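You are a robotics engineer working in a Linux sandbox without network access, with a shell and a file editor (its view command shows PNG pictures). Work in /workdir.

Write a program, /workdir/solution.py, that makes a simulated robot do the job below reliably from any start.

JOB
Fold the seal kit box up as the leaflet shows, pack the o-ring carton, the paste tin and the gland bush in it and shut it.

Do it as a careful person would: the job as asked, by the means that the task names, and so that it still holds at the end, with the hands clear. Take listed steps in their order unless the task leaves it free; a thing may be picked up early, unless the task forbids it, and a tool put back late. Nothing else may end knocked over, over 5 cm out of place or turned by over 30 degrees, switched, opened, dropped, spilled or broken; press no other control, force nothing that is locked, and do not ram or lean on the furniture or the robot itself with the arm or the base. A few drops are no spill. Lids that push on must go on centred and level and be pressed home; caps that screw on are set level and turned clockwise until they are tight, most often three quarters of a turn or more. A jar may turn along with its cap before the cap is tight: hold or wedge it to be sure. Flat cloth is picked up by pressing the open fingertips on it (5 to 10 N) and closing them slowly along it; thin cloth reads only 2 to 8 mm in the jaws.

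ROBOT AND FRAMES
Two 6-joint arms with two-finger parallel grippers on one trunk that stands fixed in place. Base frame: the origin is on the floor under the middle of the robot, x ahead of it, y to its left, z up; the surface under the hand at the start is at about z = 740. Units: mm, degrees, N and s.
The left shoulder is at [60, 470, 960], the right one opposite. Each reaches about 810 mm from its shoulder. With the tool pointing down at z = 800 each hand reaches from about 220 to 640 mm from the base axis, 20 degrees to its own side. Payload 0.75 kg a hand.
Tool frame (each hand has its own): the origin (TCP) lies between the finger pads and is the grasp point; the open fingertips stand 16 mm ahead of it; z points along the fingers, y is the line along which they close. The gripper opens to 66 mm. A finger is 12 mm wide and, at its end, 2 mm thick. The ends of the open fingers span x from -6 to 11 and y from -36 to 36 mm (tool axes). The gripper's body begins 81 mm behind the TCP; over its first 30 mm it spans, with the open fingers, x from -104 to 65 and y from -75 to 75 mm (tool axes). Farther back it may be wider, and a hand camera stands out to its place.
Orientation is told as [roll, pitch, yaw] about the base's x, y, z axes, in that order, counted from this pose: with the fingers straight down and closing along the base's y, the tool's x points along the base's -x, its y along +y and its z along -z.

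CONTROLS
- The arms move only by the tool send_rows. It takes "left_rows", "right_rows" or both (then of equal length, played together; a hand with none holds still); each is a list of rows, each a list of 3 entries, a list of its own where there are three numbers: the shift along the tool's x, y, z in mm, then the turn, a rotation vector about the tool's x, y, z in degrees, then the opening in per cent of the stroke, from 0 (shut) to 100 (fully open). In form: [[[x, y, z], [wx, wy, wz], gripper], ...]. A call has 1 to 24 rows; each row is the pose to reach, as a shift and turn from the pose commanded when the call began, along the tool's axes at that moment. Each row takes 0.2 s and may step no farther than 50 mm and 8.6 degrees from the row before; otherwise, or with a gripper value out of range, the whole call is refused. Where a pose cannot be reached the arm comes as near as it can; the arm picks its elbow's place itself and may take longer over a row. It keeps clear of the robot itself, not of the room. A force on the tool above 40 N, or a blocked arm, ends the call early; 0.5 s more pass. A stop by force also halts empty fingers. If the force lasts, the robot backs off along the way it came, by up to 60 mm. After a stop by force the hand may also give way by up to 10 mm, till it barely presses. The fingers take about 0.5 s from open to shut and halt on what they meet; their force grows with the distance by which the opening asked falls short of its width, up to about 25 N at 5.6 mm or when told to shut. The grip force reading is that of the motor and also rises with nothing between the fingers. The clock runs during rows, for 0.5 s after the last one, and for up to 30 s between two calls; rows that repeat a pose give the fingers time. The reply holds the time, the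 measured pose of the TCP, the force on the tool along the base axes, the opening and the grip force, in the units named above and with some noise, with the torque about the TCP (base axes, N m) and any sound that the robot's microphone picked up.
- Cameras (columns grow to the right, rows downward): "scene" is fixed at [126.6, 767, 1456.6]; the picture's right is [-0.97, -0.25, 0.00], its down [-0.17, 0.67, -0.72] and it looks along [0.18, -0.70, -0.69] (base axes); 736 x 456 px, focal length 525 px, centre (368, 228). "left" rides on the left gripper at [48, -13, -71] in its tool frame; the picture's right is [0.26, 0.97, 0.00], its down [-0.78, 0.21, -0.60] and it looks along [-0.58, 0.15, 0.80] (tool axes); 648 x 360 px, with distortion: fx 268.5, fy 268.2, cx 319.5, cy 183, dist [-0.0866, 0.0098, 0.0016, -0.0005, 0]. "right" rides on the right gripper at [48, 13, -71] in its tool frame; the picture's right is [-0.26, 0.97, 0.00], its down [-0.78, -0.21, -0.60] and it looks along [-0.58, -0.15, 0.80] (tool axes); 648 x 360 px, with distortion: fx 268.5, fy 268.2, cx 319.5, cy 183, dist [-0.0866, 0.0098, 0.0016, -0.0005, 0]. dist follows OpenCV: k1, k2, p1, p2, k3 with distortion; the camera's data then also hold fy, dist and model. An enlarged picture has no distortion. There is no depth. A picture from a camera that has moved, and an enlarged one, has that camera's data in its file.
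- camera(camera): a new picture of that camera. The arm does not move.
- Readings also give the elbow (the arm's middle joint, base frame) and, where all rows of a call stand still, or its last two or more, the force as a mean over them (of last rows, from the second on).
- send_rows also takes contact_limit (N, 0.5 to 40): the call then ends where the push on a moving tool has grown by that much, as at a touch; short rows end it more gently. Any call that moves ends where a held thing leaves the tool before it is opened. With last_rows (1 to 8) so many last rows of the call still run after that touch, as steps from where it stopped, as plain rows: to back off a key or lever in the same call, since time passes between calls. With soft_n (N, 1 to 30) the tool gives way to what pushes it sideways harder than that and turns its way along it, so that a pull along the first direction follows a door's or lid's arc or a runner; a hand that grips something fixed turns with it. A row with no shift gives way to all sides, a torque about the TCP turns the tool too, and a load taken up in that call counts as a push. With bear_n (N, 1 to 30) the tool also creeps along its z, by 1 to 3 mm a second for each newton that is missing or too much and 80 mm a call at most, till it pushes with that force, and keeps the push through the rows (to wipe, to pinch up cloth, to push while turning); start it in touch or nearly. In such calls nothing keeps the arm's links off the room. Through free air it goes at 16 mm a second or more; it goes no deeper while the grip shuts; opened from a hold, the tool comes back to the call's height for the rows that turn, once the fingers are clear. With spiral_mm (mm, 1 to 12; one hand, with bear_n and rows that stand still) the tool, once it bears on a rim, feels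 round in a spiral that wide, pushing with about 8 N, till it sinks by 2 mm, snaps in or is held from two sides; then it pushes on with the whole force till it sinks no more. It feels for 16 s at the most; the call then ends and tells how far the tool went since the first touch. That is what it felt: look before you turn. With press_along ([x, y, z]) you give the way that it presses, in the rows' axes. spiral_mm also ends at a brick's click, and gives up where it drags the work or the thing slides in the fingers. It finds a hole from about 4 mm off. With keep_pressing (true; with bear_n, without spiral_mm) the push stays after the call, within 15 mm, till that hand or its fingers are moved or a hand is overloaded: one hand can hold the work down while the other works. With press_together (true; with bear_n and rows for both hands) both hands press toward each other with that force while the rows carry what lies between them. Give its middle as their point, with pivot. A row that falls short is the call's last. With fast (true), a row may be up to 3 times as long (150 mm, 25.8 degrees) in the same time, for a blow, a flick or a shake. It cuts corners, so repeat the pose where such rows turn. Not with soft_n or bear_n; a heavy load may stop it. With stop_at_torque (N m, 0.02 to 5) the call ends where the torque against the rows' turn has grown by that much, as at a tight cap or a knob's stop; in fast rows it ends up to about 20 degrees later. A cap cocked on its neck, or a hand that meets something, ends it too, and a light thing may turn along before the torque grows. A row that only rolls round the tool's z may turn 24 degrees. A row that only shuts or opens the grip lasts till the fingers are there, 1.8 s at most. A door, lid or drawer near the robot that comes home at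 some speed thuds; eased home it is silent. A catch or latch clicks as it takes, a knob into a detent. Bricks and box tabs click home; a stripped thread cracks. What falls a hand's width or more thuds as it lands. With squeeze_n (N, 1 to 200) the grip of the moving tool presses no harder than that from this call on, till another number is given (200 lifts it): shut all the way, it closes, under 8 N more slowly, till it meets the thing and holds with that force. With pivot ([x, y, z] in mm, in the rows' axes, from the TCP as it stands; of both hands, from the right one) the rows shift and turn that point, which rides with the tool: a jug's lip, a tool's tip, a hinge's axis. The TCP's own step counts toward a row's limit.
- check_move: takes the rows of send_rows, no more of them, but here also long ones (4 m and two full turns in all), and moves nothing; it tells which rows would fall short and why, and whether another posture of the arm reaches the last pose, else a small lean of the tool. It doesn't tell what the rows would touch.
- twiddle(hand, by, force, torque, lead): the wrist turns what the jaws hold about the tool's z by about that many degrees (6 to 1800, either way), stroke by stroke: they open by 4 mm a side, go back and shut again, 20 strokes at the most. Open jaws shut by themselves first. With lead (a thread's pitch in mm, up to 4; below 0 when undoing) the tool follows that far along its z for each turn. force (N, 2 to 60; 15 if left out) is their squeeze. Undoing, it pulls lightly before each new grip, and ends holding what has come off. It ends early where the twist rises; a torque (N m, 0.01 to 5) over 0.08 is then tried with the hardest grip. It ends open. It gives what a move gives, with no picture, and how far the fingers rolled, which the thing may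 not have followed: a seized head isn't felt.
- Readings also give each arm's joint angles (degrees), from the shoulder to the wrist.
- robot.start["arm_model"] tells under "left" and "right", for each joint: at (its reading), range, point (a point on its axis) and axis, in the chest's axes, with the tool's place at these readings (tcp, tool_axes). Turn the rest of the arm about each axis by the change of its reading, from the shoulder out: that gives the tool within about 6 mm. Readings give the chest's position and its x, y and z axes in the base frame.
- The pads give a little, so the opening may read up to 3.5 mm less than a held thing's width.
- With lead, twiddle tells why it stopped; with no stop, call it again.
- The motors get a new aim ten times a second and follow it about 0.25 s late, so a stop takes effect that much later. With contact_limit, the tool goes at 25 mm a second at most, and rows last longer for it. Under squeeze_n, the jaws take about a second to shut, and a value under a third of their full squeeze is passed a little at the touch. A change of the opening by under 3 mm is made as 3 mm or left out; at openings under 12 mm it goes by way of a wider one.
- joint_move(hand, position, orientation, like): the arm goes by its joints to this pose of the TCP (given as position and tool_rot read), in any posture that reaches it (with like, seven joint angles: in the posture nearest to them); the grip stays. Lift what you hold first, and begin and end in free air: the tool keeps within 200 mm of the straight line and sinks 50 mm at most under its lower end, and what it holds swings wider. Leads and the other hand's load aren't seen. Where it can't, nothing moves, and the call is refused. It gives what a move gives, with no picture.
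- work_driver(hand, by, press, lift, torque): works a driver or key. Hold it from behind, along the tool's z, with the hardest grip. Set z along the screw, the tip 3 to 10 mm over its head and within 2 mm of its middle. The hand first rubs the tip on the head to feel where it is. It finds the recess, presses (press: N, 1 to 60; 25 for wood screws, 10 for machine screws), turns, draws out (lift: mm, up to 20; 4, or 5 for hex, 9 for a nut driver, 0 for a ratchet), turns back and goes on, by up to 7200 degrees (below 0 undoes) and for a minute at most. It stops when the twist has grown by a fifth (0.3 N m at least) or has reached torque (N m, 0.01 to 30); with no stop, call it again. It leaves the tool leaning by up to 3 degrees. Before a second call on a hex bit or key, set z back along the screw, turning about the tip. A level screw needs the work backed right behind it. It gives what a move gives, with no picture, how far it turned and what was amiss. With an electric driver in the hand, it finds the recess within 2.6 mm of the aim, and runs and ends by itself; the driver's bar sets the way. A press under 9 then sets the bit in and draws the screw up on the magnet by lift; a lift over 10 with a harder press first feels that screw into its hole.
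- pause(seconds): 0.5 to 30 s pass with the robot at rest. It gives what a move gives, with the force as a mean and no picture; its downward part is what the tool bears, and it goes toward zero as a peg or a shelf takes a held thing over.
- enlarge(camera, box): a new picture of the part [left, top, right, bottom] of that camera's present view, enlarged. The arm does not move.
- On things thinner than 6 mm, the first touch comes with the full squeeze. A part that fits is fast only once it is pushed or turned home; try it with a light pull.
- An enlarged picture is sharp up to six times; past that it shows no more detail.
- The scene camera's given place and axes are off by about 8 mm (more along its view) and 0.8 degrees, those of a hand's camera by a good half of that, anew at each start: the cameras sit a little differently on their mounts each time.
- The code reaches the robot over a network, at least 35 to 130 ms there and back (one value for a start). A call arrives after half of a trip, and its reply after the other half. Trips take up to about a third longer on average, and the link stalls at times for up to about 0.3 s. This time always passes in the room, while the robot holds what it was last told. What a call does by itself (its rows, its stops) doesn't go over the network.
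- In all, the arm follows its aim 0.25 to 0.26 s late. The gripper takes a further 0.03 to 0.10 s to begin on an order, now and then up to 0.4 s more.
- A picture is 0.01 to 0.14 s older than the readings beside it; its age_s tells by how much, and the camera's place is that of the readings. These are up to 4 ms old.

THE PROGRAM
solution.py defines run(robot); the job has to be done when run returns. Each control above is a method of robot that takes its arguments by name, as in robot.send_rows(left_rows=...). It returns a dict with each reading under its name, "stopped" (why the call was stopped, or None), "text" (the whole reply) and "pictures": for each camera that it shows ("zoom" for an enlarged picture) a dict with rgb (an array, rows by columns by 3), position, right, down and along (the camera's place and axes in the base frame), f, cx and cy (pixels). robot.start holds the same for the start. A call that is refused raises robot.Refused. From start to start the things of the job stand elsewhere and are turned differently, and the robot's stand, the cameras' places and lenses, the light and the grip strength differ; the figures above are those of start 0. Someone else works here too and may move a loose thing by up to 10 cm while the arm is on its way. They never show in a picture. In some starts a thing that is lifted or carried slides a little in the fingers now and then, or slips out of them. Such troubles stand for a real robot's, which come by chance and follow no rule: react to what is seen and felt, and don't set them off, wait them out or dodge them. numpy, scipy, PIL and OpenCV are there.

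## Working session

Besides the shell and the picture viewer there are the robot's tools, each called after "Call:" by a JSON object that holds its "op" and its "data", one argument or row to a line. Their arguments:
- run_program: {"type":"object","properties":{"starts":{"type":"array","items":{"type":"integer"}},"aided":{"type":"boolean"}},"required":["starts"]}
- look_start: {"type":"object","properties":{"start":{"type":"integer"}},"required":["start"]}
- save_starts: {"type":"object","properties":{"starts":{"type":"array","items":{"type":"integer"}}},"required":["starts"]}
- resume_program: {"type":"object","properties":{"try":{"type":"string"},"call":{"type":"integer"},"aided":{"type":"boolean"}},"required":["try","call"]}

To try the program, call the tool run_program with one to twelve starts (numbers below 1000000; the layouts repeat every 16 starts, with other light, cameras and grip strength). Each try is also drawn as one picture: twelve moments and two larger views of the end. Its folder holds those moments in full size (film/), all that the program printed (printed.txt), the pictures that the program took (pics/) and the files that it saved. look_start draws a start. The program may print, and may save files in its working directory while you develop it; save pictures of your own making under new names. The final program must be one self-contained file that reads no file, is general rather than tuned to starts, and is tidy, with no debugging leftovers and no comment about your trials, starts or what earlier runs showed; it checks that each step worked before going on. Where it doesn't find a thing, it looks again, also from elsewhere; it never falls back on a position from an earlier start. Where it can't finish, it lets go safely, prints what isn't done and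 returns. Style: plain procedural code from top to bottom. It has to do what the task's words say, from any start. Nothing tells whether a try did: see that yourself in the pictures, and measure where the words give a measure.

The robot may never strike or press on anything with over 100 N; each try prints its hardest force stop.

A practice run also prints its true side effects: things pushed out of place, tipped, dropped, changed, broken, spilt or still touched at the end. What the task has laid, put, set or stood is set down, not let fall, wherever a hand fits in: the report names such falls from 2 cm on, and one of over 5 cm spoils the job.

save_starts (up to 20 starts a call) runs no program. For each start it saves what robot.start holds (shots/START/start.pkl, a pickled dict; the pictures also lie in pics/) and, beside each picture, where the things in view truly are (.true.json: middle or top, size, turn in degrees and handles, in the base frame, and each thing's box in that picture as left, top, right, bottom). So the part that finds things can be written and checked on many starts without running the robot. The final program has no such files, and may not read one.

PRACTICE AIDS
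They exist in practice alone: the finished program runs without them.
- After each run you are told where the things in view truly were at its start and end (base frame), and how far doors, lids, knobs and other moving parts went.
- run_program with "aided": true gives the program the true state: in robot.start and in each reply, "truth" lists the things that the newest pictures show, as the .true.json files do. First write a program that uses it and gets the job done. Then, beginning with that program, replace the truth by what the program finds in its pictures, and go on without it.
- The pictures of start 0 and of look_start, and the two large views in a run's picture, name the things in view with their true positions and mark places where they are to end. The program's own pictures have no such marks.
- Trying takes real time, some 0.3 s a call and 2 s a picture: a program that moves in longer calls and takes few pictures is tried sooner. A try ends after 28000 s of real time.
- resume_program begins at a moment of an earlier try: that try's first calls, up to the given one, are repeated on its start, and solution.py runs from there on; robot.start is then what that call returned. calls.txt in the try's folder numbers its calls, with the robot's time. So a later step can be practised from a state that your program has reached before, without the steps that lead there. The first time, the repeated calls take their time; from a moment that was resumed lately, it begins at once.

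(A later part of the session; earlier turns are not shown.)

```bash
cd /workdir; cat dev/d_see.py; cat dev/fake.py
```

```text
# ---------------------------------------------------------------- pictures

def take_picture(h, points=None):
    """A picture from a hand's camera; with points, the part of it that shows them, enlarged."""
    if points is None:
        return as_view(h, S["robot"].camera(camera=h)["pictures"][h])
    lens = S[h]["lens"]
    pixels = project(lens, camera_pose({"hand": h, "q": S[h]["q"]}), points)
    size = np.array(lens["size"])
    half = size * np.clip(((np.ptp(pixels, axis=0) + 16) / size).max(), 0.3, 0.7) / 2
    middle = np.clip((pixels.min(0) + pixels.max(0)) / 2, half, size - half)
    return as_view(h, S["robot"].enlarge(camera=h, box=[int(v) for v in (*(middle - half), *(middle + half))])["pictures"]["zoom"])


def given_pose(picture):
    U, _, Vt = np.linalg.svd(np.column_stack([picture["right"], picture["down"], picture["along"]]))
    return pose(picture["position"], U @ Vt)


def as_view(h, picture):
    """A picture with the posture in which it was taken, and with the part of it that the fingers leave free."""
    view = dict(picture, hand=h, q=ik(h, S[h]["base"] @ given_pose(picture) @ inv(S[h]["seat"])))
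    hidden = np.zeros(view["rgb"].shape[:2], np.uint8)
    for finger in fingers(S[h]["width"]):
        outline = project(view, delta(S[h]["mount"]) @ S[h]["seat"], finger[2]).clip(-9999, 9999)
        cv2.fillConvexPoly(hidden, cv2.convexHull(outline.astype(np.int32)), 1)
    view["free"] = hidden == 0
    return view


def camera_pose(view):
    arm = S[view["hand"]]
    return fk(view["hand"], view["q"] + arm["offset"]) @ delta(arm["mount"]) @ arm["seat"]


def project(view, camera, points):
    """Pixels at which a camera with the view's lens sees points."""
    P = tf(inv(camera), points)
    x, y = (P[..., i] / np.maximum(P[..., 2], 1.0) for i in (0, 1))
    k1, k2, p1, p2 = view.get("dist", np.zeros(4))[:4]
    r2 = np.minimum(x * x + y * y, 4)
    g = 1 + k1 * r2 + k2 * r2 * r2
    return np.stack([view["f"] * (x * g + 2 * p1 * x * y + p2 * (r2 + 2 * x * x)) + view["cx"] - 0.5,
                     view.get("fy", view["f"]) * (y * g + 2 * p2 * x * y + p1 * (r2 + 2 * y * y)) + view["cy"] - 0.5], -1)


def sample(image, pixels):
    """An image's values at pixels; zero outside it."""
    flat = pixels.reshape(-1, pixels.shape[-2], 2).astype(np.float32)
    return cv2.remap(image.astype(np.float32), flat, None, cv2.INTER_LINEAR).reshape(pixels.shape[:-1] + image.shape[2:])


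def balanced(view):
    """The picture's colours with the bench made a neutral grey of 1."""
    rgb = cv2.GaussianBlur(view["rgb"].astype(np.float32), (0, 0), 0.7) + 4
    pixels = rgb[view["free"]][::7]
    grey = pixels[pixels[:, 2] > 0.72 * pixels[:, 0]]
    return rgb / np.median(grey if len(grey) > 200 else pixels, 0)


def brownness(view):
    """Near 1 on card, near 0 on the bench."""
    rgb = balanced(view)
    warm = (rgb[..., 0] - rgb[..., 2]) / (rgb[..., 0] + 0.1)
    return np.clip(warm / 0.35, 0, 1)


def viewing_pose(h, point, distance, R):
    """Tool pose at which the free part of the hand's picture shows a point."""
    seat = S[h]["seat"]
    return pose(point - R @ tf(seat, distance * unit([0, -0.28, 1])), R)


def view_from(h, point, distance, ways):
    """Take a hand to the first free one of some poses from which its camera sees a point."""
    for swing, tilt, roll in ways:
        qs = postures(h, [viewing_pose(h, point, distance, lean(homeward(h, point) + swing, tilt, roll))], 66, surroundings(h))
        if qs:
            go(h, qs[0], 100)
            return True
    return False


# ---------------------------------------------------------------- the flat blank, and the arms' errors

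def rim_points(step):
    """Points along the panels' outlines: the panel, the point, the outward normal, and how far off the next panel lies."""
    found = []
    outlines = {k: np.array(p[3], np.float32) for k, p in PANELS.items()}
    slots = [("floor", np.array([(u, -78.5), (u, -74), (u + 36.8, -74), (u + 36.8, -78.5)])) for u in (-66, 29.2)]
    for i, (key, outline) in enumerate([*outlines.items(), *slots]):
        for a, b in zip(outline, np.roll(outline, -1, 0)):
            n = int(np.linalg.norm(b - a) / step)
            out = unit([b[1] - a[1], a[0] - b[0]])
            for p in a + (b - a) * (np.arange(n)[:, None] + 0.5) / max(n, 1):
                off = [d for d in (0.6, 2, 4, 6) if any(cv2.pointPolygonTest(o, (p + d * out).tolist(), False) > 0 for o in outlines.values())]
                found.append((key, [*p, CARD], [*out, 0], min(off, default=99) if i < len(PANELS) else 99))
    return [np.array(column) for column in zip(*found)]


RIM = rim_points(4.0)
AHEAD = pose([0, 0, 200])
REACHES = (30, 20, 12, 8, 5, 3, 3)      # pixels within which an edge is sought, round by round


def match_box(view, box, angles, within, turn):
    """The box's rough pose near a given one: where its outline best covers the brown in a picture laid flat on the bench."""
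    cell, half, camera = 6.0, 62 + within // 6, camera_pose(view)
    ticks, middle, eye = cell * np.arange(-half, half + 1), np.r_[box[:2, 3], TABLE], camera[:3, 3]
    ground = middle + np.dstack([*np.meshgrid(ticks, ticks), np.zeros((len(ticks),) * 2)])
    brown = sample((brownness(view) - 0.45) * view["free"], project(view, camera, ground))
    best = []
    for yaw in range(-turn, turn + 1, 3):
        poses, shape = panel_poses(pose(box[:3, 3], rz(yaw) @ box[:3, :3]), angles), np.zeros((125, 125), np.float32)
        for key, panel in PANELS.items():
            rays = tf(poses[key], np.insert(panel[3], 2, 0, 1)) - eye
            corners = eye + rays * (TABLE - eye[2]) / np.minimum(rays[:, 2:], -20) - middle
            cv2.fillPoly(shape, [np.round((corners[:, :2] / cell + 62) * 8).astype(np.int32)], 1, shift=3)
        _, score, _, at = cv2.minMaxLoc(cv2.matchTemplate(brown, 2 * shape - cv2.dilate(shape, np.ones((9, 9))), cv2.TM_CCORR))
        best.append((score, pose([*ticks[np.array(at) + 62], 0]) @ poses[None]))
    return max(best, key=lambda b: b[0])[1]


def past_platform(view, points):
    """Which points the camera sees clear of the robot's platform."""
    eye = camera_pose(view)[:3, 3]
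    share = np.clip((840 - points[:, 2]) / (eye[2] - points[:, 2]), 0, 1)
    return points[:, 0] + share * (eye[0] - points[:, 0]) > 185


def fit_blank(view, blank, reaches=REACHES):
    """From the flat blank's outline: the share of it that fits, the pose of a point ahead of the camera, and that pose's weight."""
    start, x = inv(blank) @ camera_pose(view) @ AHEAD, np.zeros(6)
    usable = (RIM[3] > 6) & past_platform(view, tf(blank, RIM[1])) & (tf(blank, RIM[1])[:, 0] > (240 if reaches[0] > 10 else 200))
    points, normals = RIM[1][usable], RIM[2][usable]
    points = points - np.outer(((tf(start, -AHEAD[:3, 3]) - points) * normals).sum(1) > 0, UP) * CARD / 2
    warm = np.maximum(balanced(view) @ [1, 0, -1], 0)

    def pixels(x, points):
        return project(view, start @ delta(x) @ inv(AHEAD), points)

    for reach in reaches:
        p = pixels(x, points)
        n = (pixels(x, points + np.cross(UP, normals)) - p) @ [[0, 1], [-1, 0]]
        n /= np.linalg.norm(n, axis=1)[:, None] + 1e-9
        shifts = np.arange(-reach - 1, reach + 1.1, 0.5)
        lines = p[:, None] + n[:, None] * shifts[:, None]
        profile, free = sample(warm, lines), sample(view["free"], lines) > 0.99
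        drop = (profile[:, :-4] - profile[:, 4:]) * free[:, :-4] * free[:, 4:] / (profile.max(1)[:, None] + 0.12)
        shift, strength = best_shift(drop, shifts[2:-2] - 0.15, reach)
        seen = free[:, len(shifts) // 2]
        good = seen & (strength > 0.12)
        targets = (p + n * shift[:, None])[good]
        x, weight, miss = refine(lambda y: ((pixels(y, points[good]) - targets) * n[good]).sum(1) * 3 / reach, x, np.repeat([20.0, 6.0], 3), 0.6)
    return (np.abs(miss) < 1).sum() / max(seen.sum(), 60), start @ delta(x), weight


def best_shift(strengths, shifts, reach):
    """For each line across an edge: where it is strongest, near ones preferred, and how strong."""
    j = (strengths * np.exp(-0.5 * (shifts / reach) ** 2)).argmax(1).clip(1, len(shifts) - 2)
    a, b, c = (strengths[np.arange(len(j)), j + k] for k in (-1, 0, 1))
    return shifts[j] + (shifts[1] - shifts[0]) * np.clip(0.5 * (a - c) / np.minimum(a - 2 * b + c, -1e-6), -1, 1), b


def refine(misses, x, spread, scatter, rounds=3):
    """Least squares that pays little heed to misses beyond the scatter; x is taken to lie within its spread of zero."""
    for _ in range(rounds):
        miss = misses(x)
        J = np.column_stack([(misses(x + e) - miss) / 0.01 for e in 0.01 * np.eye(len(x))])
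        w = 1 / (1 + (miss / scatter) ** 2)
        weight = J.T @ (J * w[:, None]) + np.diag(spread ** -2.0)
        x = x - np.linalg.solve(weight, J.T @ (miss * w) + x / spread ** 2)
    return x, weight, misses(x)


def set_errors(h, errors):
    """Take an arm's joint readings, its camera's mount and its own mount to be off by so much."""
    arm, shoulder = S[h], pose([60, -470 * SIDE[h], 960])
    base = shoulder @ delta(np.r_[errors[12:], 0]) @ inv(shoulder)
    arm.update(aim=arm["aim"] + errors[:6] - arm["offset"], told=base @ inv(arm["base"]) @ arm["told"],
               offset=errors[:6], mount=errors[6:12], base=base)


def solve_errors(fits):
    """Find the arms' errors and the blank's pose that explain the pictures best; tell how many pictures of each hand agree."""
    blank = S["box"]
    roots = [np.linalg.cholesky(np.linalg.inv(np.linalg.inv(w) + np.diag(np.repeat([0.3, 0.06], 3) ** 2))).T for _, _, w in fits]

    def misses(x):
        set_errors("left", x[:17])
        set_errors("right", x[17:34])
        S["box"] = blank @ pose([*x[34:36], 0], rz(x[36]))
        errors = [inv(S["box"] @ seen) @ camera_pose(view) @ AHEAD for view, seen, _ in fits]
        return np.concatenate([root @ np.r_[E[:3, 3], vr(E[:3, :3])] for root, E in zip(roots, errors)])

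    x, spread = np.zeros(37), np.r_[np.tile(np.repeat([3.0, 6.0, 0.5, 2.0, 0.25], [6, 3, 3, 3, 2]), 2), 100, 100, 30]
    for scatter in (100, 10, 2):
        x, _, miss = refine(misses, x, spread, scatter, 2)
    worst = np.abs(miss).reshape(-1, 6).max(1)
    note("errors", x.round(2), worst.round(1))
    return min(sum(w < 6 and view["hand"] == h for (view, _, _), w in zip(fits, worst)) for h in HANDS)


def varied_postures(h, count):
    """Postures, as unlike each other as can be, from which a hand's camera sees the blank."""
    rng, things, found = np.random.default_rng(1), surroundings(h), []
    for _ in range(900):
        point = tf(S["box"], rng.uniform([20, -120, 0], [100, 150 if h == "left" else -30, 0]))
        R = lean(homeward(h, point) + rng.uniform(-120, 120), rng.uniform(0, 45), rng.uniform(-150, 150))
        T = viewing_pose(h, point, rng.uniform(230, 320), R)
        if len(found) < 80 and unit(tf(T, S[h]["seat"][:3, 3]) - point)[2] > 0.68:
            found += [q for q in postures(h, [T], 66, things) or [] if joint_room(h, q) > 8 and abs(q[3]) < 100]
    chosen = found[:1]
    for _ in range(min(count, len(found)) - 1):
        chosen.append(max(found, key=lambda q: min(np.linalg.norm((q - c) * [2, 2, 2, 1, 1.5, 0.7]) for c in chosen)))
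    return sorted(chosen, key=lambda q: q[5])


def calibrate(views):
    for first in (0, 2, 4):
        fits = []
        for view in [as_view(view["hand"], view) for view in views]:
            guesses = [S["box"], match_box(view, S["box"], S["angles"], 48, 9)] if first == 0 else [S["box"]]
            share, seen, weight = max((fit_blank(view, guess, REACHES[first:]) for guess in guesses), key=lambda fit: fit[0])
            fits += [(view, seen, weight)] if share > 0.6 else []
        agreed = solve_errors(fits) if fits else 0
    return agreed >= 6


def find_blank():
    """Find the flat blank, and learn from many views of it where the hands and their cameras truly are."""
    for spot in ((380, 130), (330, 250), (420, 20), (300, 100)):
        park("right")
        view_from("left", np.r_[spot, TABLE], 380, [(0, -10, 0), (0, 0, 0), (0, 10, 0)])
        views = [take_picture("left")]
        share, seen, _ = fit_blank(views[0], match_box(views[0], S["box"], S["angles"], 210, 60))
        if share < 0.6:
            continue
        T = camera_pose(views[0]) @ AHEAD @ inv(seen)
        S["box"] = pose([*T[:2, 3], TABLE], rz(yaw_of(T)))
        for h in HANDS:
            park(OTHER[h])
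            for q in varied_postures(h, 9):
                go(h, q, 100)
                views.append(take_picture(h))
        if calibrate(views):
            return
    raise Failed("the flat box was not found")


# ---------------------------------------------------------------- the things on the bench

def ramp(value, low, high):
    return np.clip((value - low) / (high - low), 0, 1)


def shade(name, view):
    """How much each pixel has the colour of a thing."""
    rgb = balanced(view)
    green, blue = rgb[..., 1] / rgb[..., 0], rgb[..., 2] / rgb[..., 0]
    if name == "o-ring carton":
        return ramp(blue, 1.1, 1.45)
    if name == "paste tin":
        return ramp(green - blue, 0.22, 0.42) * ramp(green, 0.72, 0.82)
    if name == "gland bush":
        return ramp(green, 0.86, 0.74) * ramp(green - blue, 0.06, 0.16)
    if name == "oil tank":
        return np.maximum(ramp(green, 0.65, 0.5), shade("paste tin", view) / 2)
    return ramp(rgb[..., 2], 1.1, 1.55)


def upright_rim(size, wall, square=False):
    """Points round the top of a can or a carton, the outward normals there, and how far its wall goes down."""
    if square:
        normals = np.repeat([[1, 0, 0], [0, 1, 0], [-1, 0, 0], [0, -1, 0]], 6, 0)
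        flat = normals + np.cross(UP, normals) * np.tile(np.linspace(-0.85, 0.85, 6), 4)[:, None]
    else:
        flat = normals = np.array([rz(a)[:, 0] for a in range(0, 360, 15)])
    return flat * size / 2 + UP * size[2], normals, wall


def leaflet_rim():
    foot = [([0, y, 0], -UP) for y in np.linspace(-200, 200, 14)]
    sides = [([0, s * 214, z], [0, s, 0]) for s in (1, -1) for z in np.linspace(15, 170, 6)]
    return *(np.array(column) @ ry(30).T for column in zip(*foot, *sides)), 0


# For each thing: its rim, the yaws to try, the first step of the search and the area in which it stands.
LOOKS = {"o-ring carton": (upright_rim(ITEMS["o-ring carton"], 20, True), range(0, 180, 20), 6, (190, -380, 740, 120)),
         "paste tin": (upright_rim(ITEMS["paste tin"], 7), (0,), 5, (190, -380, 740, 120)),
         "gland bush": (upright_rim(ITEMS["gland bush"], 20), (0,), 4, (190, -380, 740, 120)),
         "oil tank": (upright_rim((56, 56, 89), 89), (0,), 6, (380, -480, 660, -130)),
         "leaflet": (leaflet_rim(), range(-30, 31, 4), 14, (440, -120, 760, 380))}


def seek(name, views, area=None, foot=TABLE, barred=()):
    """Where in an area a thing's outline best parts its colour from the rest, and how clearly, from 0 to 1."""
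    (points, normals, wall), yaws, step, usual = LOOKS[name]
    area = usual if area is None else area
    images = [np.dstack([shade(name, view), view["free"]]) for view in views]
    xs, ys = np.arange(area[0], area[2], step), np.arange(area[1], area[3], step)
    turn = yaws[1] - yaws[0] if len(yaws) > 1 else 0
    for margin in (0.75 * step, 0.5 * step, 0.35 * step):
        places, best = np.stack(np.meshgrid(xs, ys, [foot]), -1).reshape(-1, 1, 3), []
        allowed = np.ones(len(places), bool)
        for frames, halves, _ in barred:
            local = places[:, 0] @ frames[:, :3, :3].transpose(0, 2, 1) + frames[:, None, :3, 3]
            allowed &= ((np.abs(local) - halves[:, None])[..., :2].max(2) > 12).all(0)
        for yaw in yaws:
            P, N, total, weight = places + points @ rz(yaw).T, normals @ rz(yaw).T, 0, 0
            for view, image in zip(views, images):
                camera = camera_pose(view)
                rim = P - wall * UP * (((camera[:3, 3] - P) * N).sum(2, keepdims=True) > 0)
                inside, outside = (sample(image, project(view, camera, rim + s * margin * N)) for s in (-1, 1))
                seen = inside[..., 1] * outside[..., 1]
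                total, weight = total + (seen * (inside - outside)[..., 0]).sum(1), weight + seen.sum(1)
            scores = allowed * total / (weight + 8)
            best.append((scores.max(), yaw, places[scores.argmax(), 0]))
        score, yaw, place = max(best, key=lambda b: b[0])
        step, turn = step / 2.5, turn / 2.5
        xs, ys = (place[i] + step * np.arange(-4, 5) for i in (0, 1))
        yaws = np.unique(yaw + turn * np.arange(-3, 4))
    return pose(place, rz(yaw)), score


def survey(h, spot, distance=360):
    park(OTHER[h])
    ways = [(swing, tilt, 0) for tilt in (0, 10, 20, 30, 40) for swing in (0, 30, -30)]
    return [take_picture(h)] if view_from(h, np.r_[spot, TABLE], distance, ways) else []


def fixture_shapes(leaflet, tank):
    """The leaflet's stand, and the board with the jack's parts, each with a margin."""
    sheet = join(block([0, -214, 0], [10, 214, 307], leaflet @ pose(NONE, ry(30)), 45), block([0, -214, 0], [200, 214, 3], leaflet, 100))
    jack = join(block([-220, -350, -29], [44, 47, 8], tank, 60), block([-30, -118, 0], [30, 28, 89], tank), block([-92, -2, 0], [-68, 22, 126], tank))
    return [(sheet, 10), (jack, 8)]


def find_things():
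    """Find the leaflet and the jack's parts, which are not to be touched, and the three things to pack."""
    views = []
    for more in ((("right", (590, -190)), ("right", (440, -180)), ("right", (290, -150)), ("left", (540, -40)), ("left", (600, 250))),
                 (("left", (330, -90)), ("left", (640, 60)), ("right", (480, -330)), ("right", (350, -40)))):
        views += [view for h, spot in more for view in survey(h, spot)]
        leaflet, a = seek("leaflet", views)
        tank, b = seek("oil tank", views, foot=TABLE + 29)
        shapes = fixture_shapes(leaflet, tank)
        found = {name: seek(name, views, barred=box_shape() + ([shapes[1][0]] if b > 0.3 else [])) for name in ITEMS}
        note("things", leaflet[:2, 3], yaw_of(leaflet), a, tank[:2, 3], b, [(T[:2, 3], round(yaw_of(T)), round(c, 2)) for T, c in found.values()])
        if min(a, b, *(score for _, score in found.values())) > 0.3:
            break
    S["fixtures"] = [shape if score > 0.3 else unseen for shape, score, unseen in zip(shapes, (a, b), UNSEEN_FIXTURES)]
    S["left end"] = box_shape()[0][2][:, 1].max()
    S["items"] = {name: T for name, (T, score) in found.items() if score > 0.3}
"""Offline stand-in for the robot: ideal arms, no contact; catches hangs and bad rows."""
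import sys, pickle, numpy as np, json, os
from scipy.spatial.transform import Rotation as Rot
os.makedirs("/workdir/tmp/fk", exist_ok=True); os.chdir("/workdir/tmp/fk"); os.system("rm -f *")
ns = {}; exec(compile(open("/workdir/solution.py").read(), "solution.py", "exec"), ns)
st = int(sys.argv[1]); S = ns["S"]; pose, rz = ns["pose"], ns["rz"]
LEAF = json.load(open("/workdir/tmp/leaf.json"))
class Fake:
    class Refused(Exception): pass
    def __init__(s):
        s.start = pickle.load(open(f"/workdir/shots/{st}/start.pkl", "rb"))
        s.start["truth"] = [t for c in ("scene", "left", "right") for t in json.load(open(f"/workdir/shots/{st}/pics/000_{c}.true.json"))["things"]]
        s.r = dict(s.start); s.n = 0; s.T = None
    def send_rows(s, **kw):
        s.n += 1; r = dict(s.r)
        for h in ("left", "right"):
            rows = kw.get(h + "_rows"); P = np.eye(4)
            assert len(rows or []) <= 24
            for p, w, g in rows or []:
                T = ns["pose"](p, ns["rv"](w)); d, a = ns["apart"](T, P); P = T
                assert d <= 50 and a <= 8.6 and 0 <= g <= 100, (d, a, g)
            q = S[h]["aim"] - S[h]["offset"]; P = ns["fk"](h, q)
            if (q < ns["LIMITS"][:, 0]).any() or (q > ns["LIMITS"][:, 1]).any(): print("UNREACHABLE", h, P[:3, 3], q)
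            r[h + "_position"] = P[:3, 3].tolist(); r[h + "_width"] = max(S.get("thick", 2.0), S[h]["grip"] * .66)
            r[h + "_tool_rot"] = Rot.from_matrix(P[:3, :3] @ ns["R0"]).as_euler("xyz", degrees=True).tolist()
            r[h + "_joint angles"] = np.insert(q, 2, 0).tolist()
        r['stopped'] = None; s.r = r; return r
    def pic(s, h):
        T = ns["here"](h) @ S[h]["seat"]
        return dict(s.start["pictures"][h], position=T[:3, 3], right=T[:3, 0], down=T[:3, 1], along=T[:3, 2])
    def camera(s, camera): s.n += 1; return dict(s.r, pictures={camera: s.pic(camera)} if camera != "scene" else {})
    def pause(s, seconds): s.n += 1; return dict(s.r)
    def enlarge(s, camera, box):
        assert 0 <= box[0] < box[2] <= 648 and 0 <= box[1] < box[3] <= 360, box
        s.n += 1; return dict(s.r, pictures={"zoom": s.pic(camera)})
def track(views, key, box, a):
    a = dict(a)
    if key == "inner" and a["front"] < 10: a.update(inner=19, top=1)
    elif key in ns["FLAPS"] and a[key] < 16: a[key] = 22
    return 1, 0.8, box, a
ns["track"] = track; ns["note_truth"] = lambda key: None
f = Fake(); th = {t["name"]: t for t in f.start["truth"]}; P = lambda t: pose([*t["centre"][:2], 740], rz(t["yaw"]))
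def find_blank(): S["box"] = P(th["seal kit box"])
def find_things():
    S["items"] = {k: P(th[k]) for k in ns["ITEMS"]}; S["left end"] = ns["box_shape"]()[0][2][:, 1].max()
    S["fixtures"] = ns["fixture_shapes"](pose([*LEAF[str(st)][:2], 740], rz(LEAF[str(st)][2])), pose(np.array(th["jack ram"]["centre"]) * [1, 1, 0] + [80, -10, 769]))
ns["STEPS"] = (("a", find_blank), ("b", find_things)) + ns["STEPS"][2:]
_fi, _lg = ns["find_item"], ns["let_go"]
def find_item(name): S["last"] = S["items"][name]; return _fi(name)
def seek(name, *a, **k): S["thick"] = ns["ITEMS"][name][1]; return ns["raised"](S["last"], 740 - S["last"][2, 3]), 1
def let_go(*a): S["thick"] = 2; _lg(*a)
_rock = ns["rock"]
def rock(t): S["thick"] = 8.5; _rock(t)
ns["rock"] = rock
ns.update(find_item=find_item, seek=seek, let_go=let_go)
ns["run"](f); print("calls", f.n); os.system("grep -E 'MARK|NO VIEW' notes.txt | tail -2; grep TROUBLE notes.txt; grep -A20 END notes.txt")
```

```bash
cd /workdir; ls runs | tail -8; grep -h SOUND runs/0[3-6]*/notes.txt runs/0[3-6]*/printed.txt 2>/dev/null | awk '{$1="";$2="";print}' | sort | uniq -c | sort -rn | head; for d in runs/061*; do echo $d; grep -E "^pressed|^look|stroke" $d/notes.txt | cut -c1-170 | head -60; done
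```

```text
059_start6
059_start7
060_start12
060_start5
061_start103
061_start5
062_start103
063_start103
      5   heard: click, click
runs/061_start103
far left (1, 0) stroke: width 37.8 False  box [368.0, 237.0, 741.0] -3.0 t0
far left (1, 0) stroke: width 38.5 False  box [367.0, 237.0, 741.0] -3.0 t0
look 1 far call 70 t None clear 0.85 box [364.2 236.7 740. ] -3.2 tilt -0.0 near=2 || OFF -0.2 -0.2 -0.3 
far left (1, 0) stroke: width 37.4 False far=0.9 box [365.0, 237.0, 741.0] -2.0 t0
far left (1, 0) stroke: width 37.4 False far=3.7 box [364.0, 238.0, 741.0] -2.0 t0
look 2 far call 85 t None clear 0.85 box [362. 238. 740.] -2.4 tilt -0.0 near=4 far=3 || OFF -0.2 0.6 -0.5 near:4/0
far left (1, 0) stroke: width 47.6 True far=50.3 box [362.0, 238.0, 742.0] -1.0 t0
look 3 far call 95 t None clear 0.85 box [361.  238.7 740. ] -1.5 tilt -0.0 near=4 far=20 || OFF 0.2 0.7 -0.2 near:4/0
pressed 16.0 4.2 141.8 [ 0.4  3.9 20.1] farB=-5.4 farF=-5.4 far=140.3 box [360.0, 240.0, 741.0] 1.0 t0
pressed 19.0 4.9 144.3 [ 5.2 -0.1 17.9] farB=-13.5 farF=-13.3 far=143.6 box [360.0, 240.0, 741.0] 1.0 t0
pressed 22.0 5.2 145.4 [ 2.8 -1.5 23.1] farB=-18.8 farF=-18.7 far=145.4 box [360.0, 240.0, 741.0] 1.0 t0
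pressed 25.0 6.3 149.3 [ 5.  -0.1 21.8] farB=-27.6 farF=-27.3 far=148.5 box [359.0, 241.0, 741.0] 1.0 t0
pressed 18.4 6.3 149.1 [-4.   4.5 14.9] farB=-32.9 farF=-32.5 far=149.1 box [359.0, 241.0, 741.0] 1.0 t0
pressed 17.0 5.9 148.0 [-3.1  1.6 14. ] farB=-30.7 farF=-30.1 far=147.8 box [360.0, 240.0, 741.0] 1.0 t0
pressed 17.1 5.9 148.1 [-1.9  1.9 13.8] farB=-28.8 farF=-28.2 far=147.7 box [360.0, 240.0, 741.0] 1.0 t0
pressed 17.0 5.9 148.1 [-2.2  1.8 12. ] farB=-28.7 farF=-28.2 far=147.7 box [360.0, 240.0, 741.0] 1.0 t0
pressed 16.9 5.9 148.1 [-3.1  2.7 12.4] farB=-28.5 farF=-28.0 far=147.7 box [360.0, 240.0, 741.0] 1.0 t0
pressed 16.8 5.9 148.1 [-1.8  1.4  9.9] farB=-28.4 farF=-27.9 far=147.6 box [360.0, 240.0, 741.0] 1.0 t0
look 4 far call 125 t None clear 0.80 box [357.2 239.8 740. ] -1.3 tilt -0.0 near=3 far=87 farF=-16 farB=-15 front=3 back=2 || OFF -0.1 -0.2 -0.3 near:3/0
look 5 far call 136 t None clear 0.80 box [394.3 221.  740. ] -2.9 tilt -0.0 near=2 far=85 farF=-16 farB=-16 front=3 back=2 || OFF -0.3 -0.4 -0.3 
near left (1, 0) stroke: width 47.9 True nearF=1.2 near=47.5 farB=-15.6 far=86.5 box [393.0, 222.0, 741.0] -3.0 t0
look 6 near call 145 t None clear 0.79 box [393.6 220.5 740. ] -2.8 tilt -0.0 near=19 far=85 nearF=2 farF=-16 nearB=2 farB=-16 front=3 back=3 || OFF 0.4 -0.4 -0.1 
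pressed 16.0 3.8 141.1 [ 2.4 -1.5 23.3] nearB=-5.0 nearF=-5.0 near=140.3 farB=-15.5 farF=-15.2 far=86.5 box [395.0, 222.0, 741.0] -2.0 t0
pressed 19.0 4.9 145.4 [ 4.1 -1.7 26.8] nearB=-12.8 nearF=-12.6 near=143.6 farB=-15.5 farF=-15.2 far=86.5 box [395.0, 222.0, 741.0] -2.0 t0
pressed 22.0 5.2 146.4 [ 0.4 -0.1 26.7] nearB=-21.7 nearF=-21.5 near=146.5 farB=-15.5 farF=-15.2 far=86.5 box [395.0, 222.0, 741.0] -2.0 t0
pressed 23.9 5.6 148.0 [ 0.4  0.7 26.6] nearB=-25.7 nearF=-25.5 near=147.8 farB=-15.5 farF=-15.2 far=86.5 box [395.0, 222.0, 741.0] -2.0 t0
pressed 18.9 5.9 149.1 [-1.2 -0.2 12.5] nearB=-31.3 nearF=-30.9 near=148.7 farB=-15.5 farF=-15.2 far=86.5 box [395.0, 222.0, 741.0] -2.0 t0
pressed 17.6 5.9 149.1 [ 2.7 -1.6 10.6] nearB=-30.6 nearF=-30.1 near=148.5 farB=-15.5 farF=-15.2 far=86.5 box [395.0, 222.0, 741.0] -2.0 t0
pressed 16.2 5.9 149.2 [-6.4  3.  10.8] nearB=-29.9 nearF=-29.4 near=147.9 farB=-15.5 farF=-15.2 far=86.5 box [395.0, 222.0, 741.0] -2.0 t0
pressed 14.7 5.6 148.0 [0.2 0.  9.4] nearB=-27.9 nearF=-27.8 near=147.4 farB=-15.5 farF=-15.2 far=86.5 box [395.0, 222.0, 741.0] -2.0 t0
pressed 14.7 5.6 148.0 [-0.4  0.1  9.1] nearB=-27.9 nearF=-27.8 near=147.4 farB=-15.5 farF=-15.2 far=86.5 box [395.0, 222.0, 741.0] -2.0 t0
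pressed 14.7 5.6 147.9 [-1.   1.1  9.7] nearB=-27.9 nearF=-27.8 near=147.4 farB=-15.5 farF=-15.2 far=86.5 box [395.0, 222.0, 741.0] -2.0 t0
look 7 near call 175 t None clear 0.80 box [393.4 221.2 740. ] -2.4 tilt -0.0 near=88 far=85 nearF=-13 farF=-16 nearB=-15 farB=-15 front=2 back=2 || OFF 0.4 -0.9 -0.1 
look 8 far call 185 t None clear 0.80 box [369.8 229.1 740. ] 5.2 tilt -0.0 near=88 far=84 nearF=-14 farF=-16 nearB=-16 farB=-16 front=2 back=2 || OFF 0.4 -0.5 -0.2 
look 9 far back ear call 205 t None clear 0.79 box [369.8 229.2 740. ] 5.3 tilt -0.0 near=88 far=83 nearF=-14 farF=-16 nearB=-16 farB=88 front=2 back=2 || OFF 0.4 -0.4 -0
look 10 near back ear call 223 t None clear 0.77 box [370.  229.5 740. ] 5.5 tilt -0.0 near=87 far=83 nearF=-14 farF=-16 nearB=88 farB=88 front=2 back=2 || OFF 0.4 -1.0 -
look 11 far front ear call 242 t None clear 0.76 box [370.  229.4 740. ] 5.4 tilt -0.0 near=87 far=82 nearF=-14 farF=89 nearB=88 farB=88 front=2 back=2 || OFF 0.3 -1.1 -0
look 12 near front ear call 260 t None clear 0.75 box [369.6 229.6 740. ] 5.4 tilt -0.0 near=87 far=82 nearF=88 farF=89 nearB=88 farB=88 front=2 back=2 || OFF 0.0 -1.0 -0
inner left (-1, 0) stroke: width 45.8 True inner=38.9 nearB=87.9 nearF=88.6 near=87.3 farB=88.5 farF=88.5 far=82.8 top=8.5 box [371.0, 230.0, 742.0] 5.0 t0
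look 13 inner call 271 t None clear 0.76 box [369.6 231.7 740. ] 4.5 tilt -0.0 near=87 far=82 nearF=87 farF=88 nearB=89 farB=89 front=2 inner=9 back=2 || OFF -0.3 0.4 -0.
inner left (-1, 0) stroke: width 41.3 False inner=55.8 nearB=87.9 nearF=88.5 near=87.3 farB=88.4 farF=88.5 far=82.9 top=7.3 box [371.0, 233.0, 742.0] 4.0 t0
inner left (-1, 0) stroke: width 36.0 False inner=15.3 nearB=87.8 nearF=88.3 near=87.3 farB=88.2 farF=117.2 far=92.0 box [355.0, 220.0, 741.0] -6.0 t0
look 14 inner call 298 t None clear 0.76 box [354.5 223.5 740. ] -5.3 tilt -0.0 near=87 far=88 nearF=88 farF=88 nearB=88 farB=88 inner=20 back=2 || OFF -0.0 -1.1 -0.2 inn
look 15 front call 314 t None clear 0.74 box [354.1 224.8 740. ] -5.3 tilt -0.0 near=87 far=88 nearF=89 farF=89 nearB=88 farB=88 front=50 top=2 inner=22 back=2 || OFF 0.5
look 16 far call 324 t None clear 0.73 box [328.1 141.6 740. ] 13.9 tilt -0.0 near=88 far=86 nearF=89 farF=89 nearB=89 farB=89 front=52 top=2 inner=21 back=3 || OFF -0.3 
look 17 inner call 357 t None clear 0.72 box [328.4 143.2 740. ] 14.4 tilt -0.0 near=90 far=90 nearF=90 farF=90 nearB=88 farB=88 front=90 top=90 inner=90 back=2 || OFF -1
look 18 inner call 373 t None clear 0.71 box [328.5 142.3 740. ] 14.6 tilt -0.0 near=90 far=90 nearF=90 farF=90 nearB=87 farB=88 front=90 top=90 inner=90 back=2 || OFF -1
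look 19 inner call 393 t None clear 0.71 box [328.4 141.6 740. ] 14.7 tilt -0.0 near=90 far=90 nearF=90 farF=90 nearB=87 farB=88 front=90 top=90 inner=90 back=2 || OFF -1
look 20 inner call 409 t None clear 0.70 box [327.9 142.5 740. ] 14.6 tilt -0.0 near=90 far=90 nearF=90 farF=90 nearB=87 farB=88 front=90 top=90 inner=90 back=2 || OFF -1
look 21 far call 420 t None clear 0.67 box [390.3 118.3 740. ] -3.3 tilt -0.0 near=90 far=90 nearF=90 farF=90 nearB=98 farB=96 front=90 top=90 inner=90 farW=3 || OFF -1.0
look 22 back call 429 t None clear 0.61 box [395.1 119.  740. ] -2.9 tilt -0.0 near=90 far=90 nearF=90 farF=90 nearB=3 farB=-6 front=90 top=90 inner=90 back=2 lid=74 flap
look 23 back call 438 t None clear 0.60 box [393.5 124.1 740. ] -1.9 tilt -0.0 near=90 far=90 nearF=90 farF=90 nearB=2 farB=-5 front=90 top=90 inner=90 back=6 lid=75 flap
look 24 back call 447 t None clear 0.58 box [391.8 131.2 740. ] -0.8 tilt -0.0 near=90 far=90 nearF=90 farF=90 nearB=2 farB=-4 front=90 top=90 inner=90 back=5 lid=77 flap
look 25 back call 457 t None clear 0.59 box [389.8 136.9 740. ] -0.6 tilt -0.0 near=90 far=89 nearF=90 farF=90 farB=-4 front=90 top=90 inner=90 back=4 lid=78 flap=32 near
look 26 floor call 462 t None clear 0.56 box [389.3 138.  740. ] -0.2 tilt -0.0 near=89 far=89 nearF=90 farF=90 farB=-4 front=90 top=90 inner=90 lid=33 flap=32 nearW=90 f
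look 27 far call 473 t None clear 0.58 box [389.5 108.2 740. ] -2.2 tilt -0.0 near=89 far=89 nearF=90 farF=90 farB=-4 front=90 top=90 inner=90 lid=23 flap=32 nearW=90 far
look 28 back call 483 t None clear 0.59 box [387.6 110.  740. ] -1.1 tilt -0.0 near=89 far=89 nearF=90 farF=90 farB=-4 front=90 top=90 inner=90 back=80 lid=97 flap=32 nea
look 29 back call 492 t None clear 0.69 box [391.2 112.9 740. ] -0.6 tilt -0.0 near=89 far=89 nearF=90 farF=90 farB=81 front=90 top=90 inner=90 back=84 lid=94 flap=32 nea
look 30 back call 503 t None clear 0.68 box [388.8 114.2 740. ] 0.2 tilt -0.0 near=89 far=89 nearF=90 farF=90 farB=83 front=90 top=90 inner=90 back=86 lid=92 flap=33 near
look 31 back call 513 t None clear 0.69 box [387.9 113.  740. ] -0.5 tilt -0.0 near=89 far=89 nearF=90 farF=90 nearB=2 farB=84 front=90 top=90 inner=90 back=87 lid=91 fla
runs/061_start5
far left (1, 0) stroke: width 38.6 False  box [400.0, 103.0, 741.0] 16.0 t0
far left (1, 0) stroke: width 37.2 False far=5.2 box [402.0, 103.0, 741.0] 17.0 t0
look 1 far call 70 t None clear 0.87 box [394.7 101.7 740. ] 16.0 tilt -0.0 near=3 far=6 || OFF 0.2 0.4 0.3 near:3/0
far left (1, 0) stroke: width 47.7 True far=51.2 box [402.0, 104.0, 741.0] 17.0 t0
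look 2 far call 79 t None clear 0.86 box [394.7 101.8 740. ] 16.3 tilt -0.0 near=5 far=22 nearF=-2 front=2 || OFF 0.5 0.1 0.2 near:5/0
pressed 16.0 4.3 140.7 [ 1.2 -0.7 23.2] farB=-5.4 farF=-5.4 far=140.4 box [401.0, 102.0, 741.0] 18.0 t0
pressed 19.0 4.6 141.5 [-0.5  2.1 26.2] farB=-11.9 farF=-11.8 far=142.9 box [401.0, 102.0, 741.0] 18.0 t0
pressed 22.0 5.5 144.5 [ 1.1  0.1 25.3] farB=-20.3 farF=-20.1 far=146.0 box [401.0, 102.0, 741.0] 18.0 t0
pressed 25.0 6.2 146.9 [ 1.1  1.  27.3] farB=-27.0 farF=-26.8 far=148.3 box [401.0, 102.0, 741.0] 18.0 t0
pressed 21.3 6.4 147.5 [ 1.7 -1.4 15.1] farB=-33.8 farF=-33.3 far=149.5 box [401.0, 102.0, 741.0] 18.0 t0
pressed 21.9 6.3 147.2 [-0.4  1.  17.8] farB=-33.8 farF=-33.4 far=149.5 box [401.0, 102.0, 741.0] 18.0 t0
pressed 22.9 6.7 148.5 [ 1.2  0.7 21. ] farB=-37.4 farF=-36.9 far=150.7 box [401.0, 102.0, 741.0] 18.0 t0
pressed 22.3 7.6 151.5 [-0.4  1.2 16.5] farB=-49.7 farF=-49.3 far=153.9 box [401.0, 102.0, 741.0] 18.0 t0
pressed 18.3 8.0 152.8 [-2.2  1.  10.1] farB=-57.1 farF=-56.7 far=155.7 box [400.0, 102.0, 741.0] 18.0 t0
pressed 14.3 7.8 152.3 [-1.2  1.8  7.6] farB=-56.3 farF=-55.9 far=155.0 box [400.0, 102.0, 741.0] 18.0 t0
look 3 far call 110 t None clear 0.82 box [392.6  98.8 740. ] 16.4 tilt -0.0 near=3 far=92 nearF=-2 farF=-31 farB=-31 front=4 back=2 || OFF 0.3 -0.6 0.2 
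look 4 far call 120 t None clear 0.81 box [392.  195.1 740. ] 3.5 tilt -0.0 near=2 far=91 farF=-31 farB=-30 front=2 back=2 || OFF 0.1 -0.6 0.2 
near left (1, 0) stroke: width 47.7 True near=48.4 farB=-30.8 far=91.4 box [394.0, 196.0, 741.0] 3.0 t0
look 5 near call 130 t None clear 0.81 box [389.8 193.7 740. ] 3.2 tilt -0.0 near=20 far=91 farF=-31 farB=-30 front=2 back=2 || OFF 0.2 -0.5 0.2 
pressed 16.0 4.3 141.6 [ 1.8 -1.2 26. ] nearB=-5.3 nearF=-5.2 near=140.4 farB=-30.7 farF=-30.4 far=91.3 box [397.0, 196.0, 741.0] 4.0 t0
pressed 19.0 5.3 145.3 [-4.5  0.8 26.7] nearB=-15.9 nearF=-15.8 near=144.3 farB=-30.7 farF=-30.4 far=91.3 box [397.0, 196.0, 741.0] 4.0 t0
pressed 22.0 6.0 148.0 [-0.3 -0.1 27.6] nearB=-21.9 nearF=-21.7 near=146.4 farB=-30.7 farF=-30.4 far=91.3 box [397.0, 196.0, 741.0] 4.0 t0
pressed 17.0 6.4 149.4 [ 3.6 -3.  11.7] nearB=-26.9 nearF=-26.6 near=147.3 farB=-30.7 farF=-30.4 far=91.3 box [397.0, 196.0, 741.0] 4.0 t0
pressed 15.4 6.3 149.0 [-4.4  1.1 10.9] nearB=-26.9 nearF=-26.6 near=147.0 farB=-30.7 farF=-30.4 far=91.3 box [397.0, 196.0, 741.0] 4.0 t0
pressed 14.2 6.2 148.6 [-3.7  0.7 10.2] nearB=-26.7 nearF=-26.3 near=146.7 farB=-30.7 farF=-30.4 far=91.3 box [397.0, 196.0, 741.0] 4.0 t0
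pressed 13.5 6.2 148.6 [-2.8  1.1  9.7] nearB=-26.3 nearF=-25.9 near=146.6 farB=-30.7 farF=-30.4 far=91.3 box [397.0, 196.0, 741.0] 4.0 t0
pressed 12.8 5.9 147.5 [-5.5  1.7  8.1] nearB=-25.2 nearF=-24.8 near=145.7 farB=-30.7 farF=-30.4 far=91.3 box [397.0, 196.0, 741.0] 4.0 t0
pressed 13.4 5.7 146.6 [-3.6  0.7 10.3] nearB=-23.2 nearF=-22.9 near=145.2 farB=-30.7 farF=-30.4 far=91.3 box [398.0, 196.0, 741.0] 3.0 t0
look 6 near call 159 t None clear 0.80 box [389.1 196.6 740. ] 3.1 tilt -0.0 near=87 far=91 nearF=-12 farF=-31 nearB=-14 farB=-30 front=3 back=2 || OFF 0.5 -0.7 0.3 
look 7 floor call 180 t None clear 0.81 box [389.1 196.7 740. ] 3.1 tilt -0.0 near=87 far=91 nearF=-12 farF=-31 nearB=-14 farB=-30 front=3 back=2 || OFF 0.4 -0.7 0.2 
look 8 floor call 199 t None clear 0.81 box [388.8 196.6 740. ] 3.1 tilt -0.0 near=87 far=91 nearF=-11 farF=-31 nearB=-14 farB=-30 front=3 back=2 || OFF 0.2 -0.8 0.2 
look 9 floor call 204 t None clear 0.81 box [389.  196.8 740. ] 3.1 tilt -0.0 near=86 far=91 nearF=-12 farF=-31 nearB=-14 farB=-30 front=3 || OFF 0.4 -0.6 0.2 
look 10 floor call 209 t None clear 0.81 box [389.1 196.7 740. ] 3.1 tilt -0.0 near=87 far=91 nearF=-11 farF=-31 nearB=-14 farB=-30 front=3 || OFF 0.4 -0.7 0.2 
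```

```bash
cd /workdir; grep -H "stroke:" runs/05[5-9]*/notes.txt runs/06*/notes.txt runs/05[5-9]*/printed.txt 2>/dev/null | cut -c6-150 | awk '{print $1,$2,$3,$4,$5,$6,$7,$8,$9,$10}' | head -80
```

```text
060_start12/notes.txt:far left (1, 0) stroke: width 39.6 far=6.4 box [314.0,
060_start12/notes.txt:far left (1, 0) stroke: width 45.4 far=54.1 box [313.0,
060_start12/notes.txt:near left (1, 0) stroke: width 38.2 near=12.3 farB=-13.3 far=87.6
060_start12/notes.txt:near left (1, 0) stroke: width 45.5 near=61.4 farB=-13.3 far=87.6
060_start12/notes.txt:inner left (-1, 0) stroke: width 42.6 inner=36.9 nearB=88.5 nearF=88.0
060_start12/notes.txt:inner left (-1, 0) stroke: width 38.7 inner=52.6 nearB=88.5 nearF=87.9
060_start12/notes.txt:far wing left (1, 0) stroke: width 29.2 back=40.2 nearB=87.6
060_start12/notes.txt:far wing left (1, 0) stroke: width 39.3 back=37.0 nearB=87.5
060_start12/notes.txt:far wing left (1, 0) stroke: width 35.4 back=37.0 nearB=87.5
060_start12/notes.txt:near wing left (1, 0) stroke: width 39.3 back=35.4 nearB=87.4
060_start12/notes.txt:flap left (1, 0) stroke: width 39.6 back=35.2 nearB=87.3 nearW=86.1
060_start5/notes.txt:far left (1, 0) stroke: width 39.3 box [403.0, 102.0,
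060_start5/notes.txt:far left (1, 0) stroke: width 36.8 far=4.5 box [406.0,
060_start5/notes.txt:far left (1, 0) stroke: width 47.3 far=49.3 box [406.0,
060_start5/notes.txt:near left (1, 0) stroke: width 37.8 nearF=0.8 near=9.8 farB=-14.7
060_start5/notes.txt:near left (1, 0) stroke: width 46.8 nearF=0.8 near=58.2 farB=-14.7
060_start5/notes.txt:inner left (-1, 0) stroke: width 42.6 inner=36.8 nearB=88.7 nearF=88.3
060_start5/notes.txt:inner left (-1, 0) stroke: width 40.5 inner=52.9 nearB=88.6 nearF=88.3
060_start5/notes.txt:far wing left (1, 0) stroke: width 29.1 nearB=87.8 near=88.5
060_start5/notes.txt:far wing left (1, 0) stroke: width 31.6 nearB=87.8 near=88.5
060_start5/notes.txt:far wing left (1, 0) stroke: width 39.1 nearB=87.8 near=88.5
060_start5/notes.txt:near wing left (1, 0) stroke: width 32.3 nearB=87.8 nearF=87.3
060_start5/notes.txt:near wing left (1, 0) stroke: width 38.2 nearB=87.8 nearF=87.3
060_start5/notes.txt:flap left (1, 0) stroke: width 39.9 nearB=87.8 nearW=90.5 near=88.5
061_start103/notes.txt:far left (1, 0) stroke: width 37.8 False box [368.0,
061_start103/notes.txt:far left (1, 0) stroke: width 38.5 False box [367.0,
061_start103/notes.txt:far left (1, 0) stroke: width 37.4 False far=0.9 box
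061_start103/notes.txt:far left (1, 0) stroke: width 37.4 False far=3.7 box
061_start103/notes.txt:far left (1, 0) stroke: width 47.6 True far=50.3 box
061_start103/notes.txt:near left (1, 0) stroke: width 47.9 True nearF=1.2 near=47.5
061_start103/notes.txt:inner left (-1, 0) stroke: width 45.8 True inner=38.9 nearB=87.9
061_start103/notes.txt:inner left (-1, 0) stroke: width 41.3 False inner=55.8 nearB=87.9
061_start103/notes.txt:inner left (-1, 0) stroke: width 36.0 False inner=15.3 nearB=87.8
061_start5/notes.txt:far left (1, 0) stroke: width 38.6 False box [400.0,
061_start5/notes.txt:far left (1, 0) stroke: width 37.2 False far=5.2 box
061_start5/notes.txt:far left (1, 0) stroke: width 47.7 True far=51.2 box
061_start5/notes.txt:near left (1, 0) stroke: width 47.7 True near=48.4 farB=-30.8
055_start12/printed.txt:far wing left (1, 0) stroke: width 31.5 back=40.4 inner=90.5
055_start12/printed.txt:far wing left (1, 0) stroke: width 29.6 back=37.7 inner=90.5
055_start12/printed.txt:far wing left (1, 0) stroke: width 29.5 back=36.8 inner=90.5
055_start12/printed.txt:far wing left (1, 0) stroke: width 39.3 back=36.7 inner=90.5
055_start12/printed.txt:near wing left (1, 0) stroke: width 29.8 back=35.6 inner=90.5
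055_start12/printed.txt:near wing left (1, 0) stroke: width 39.9 back=35.5 inner=90.5
055_start12/printed.txt:flap left (1, 0) stroke: width 40.0 back=35.0 nearB=86.9 nearW=86.7
```

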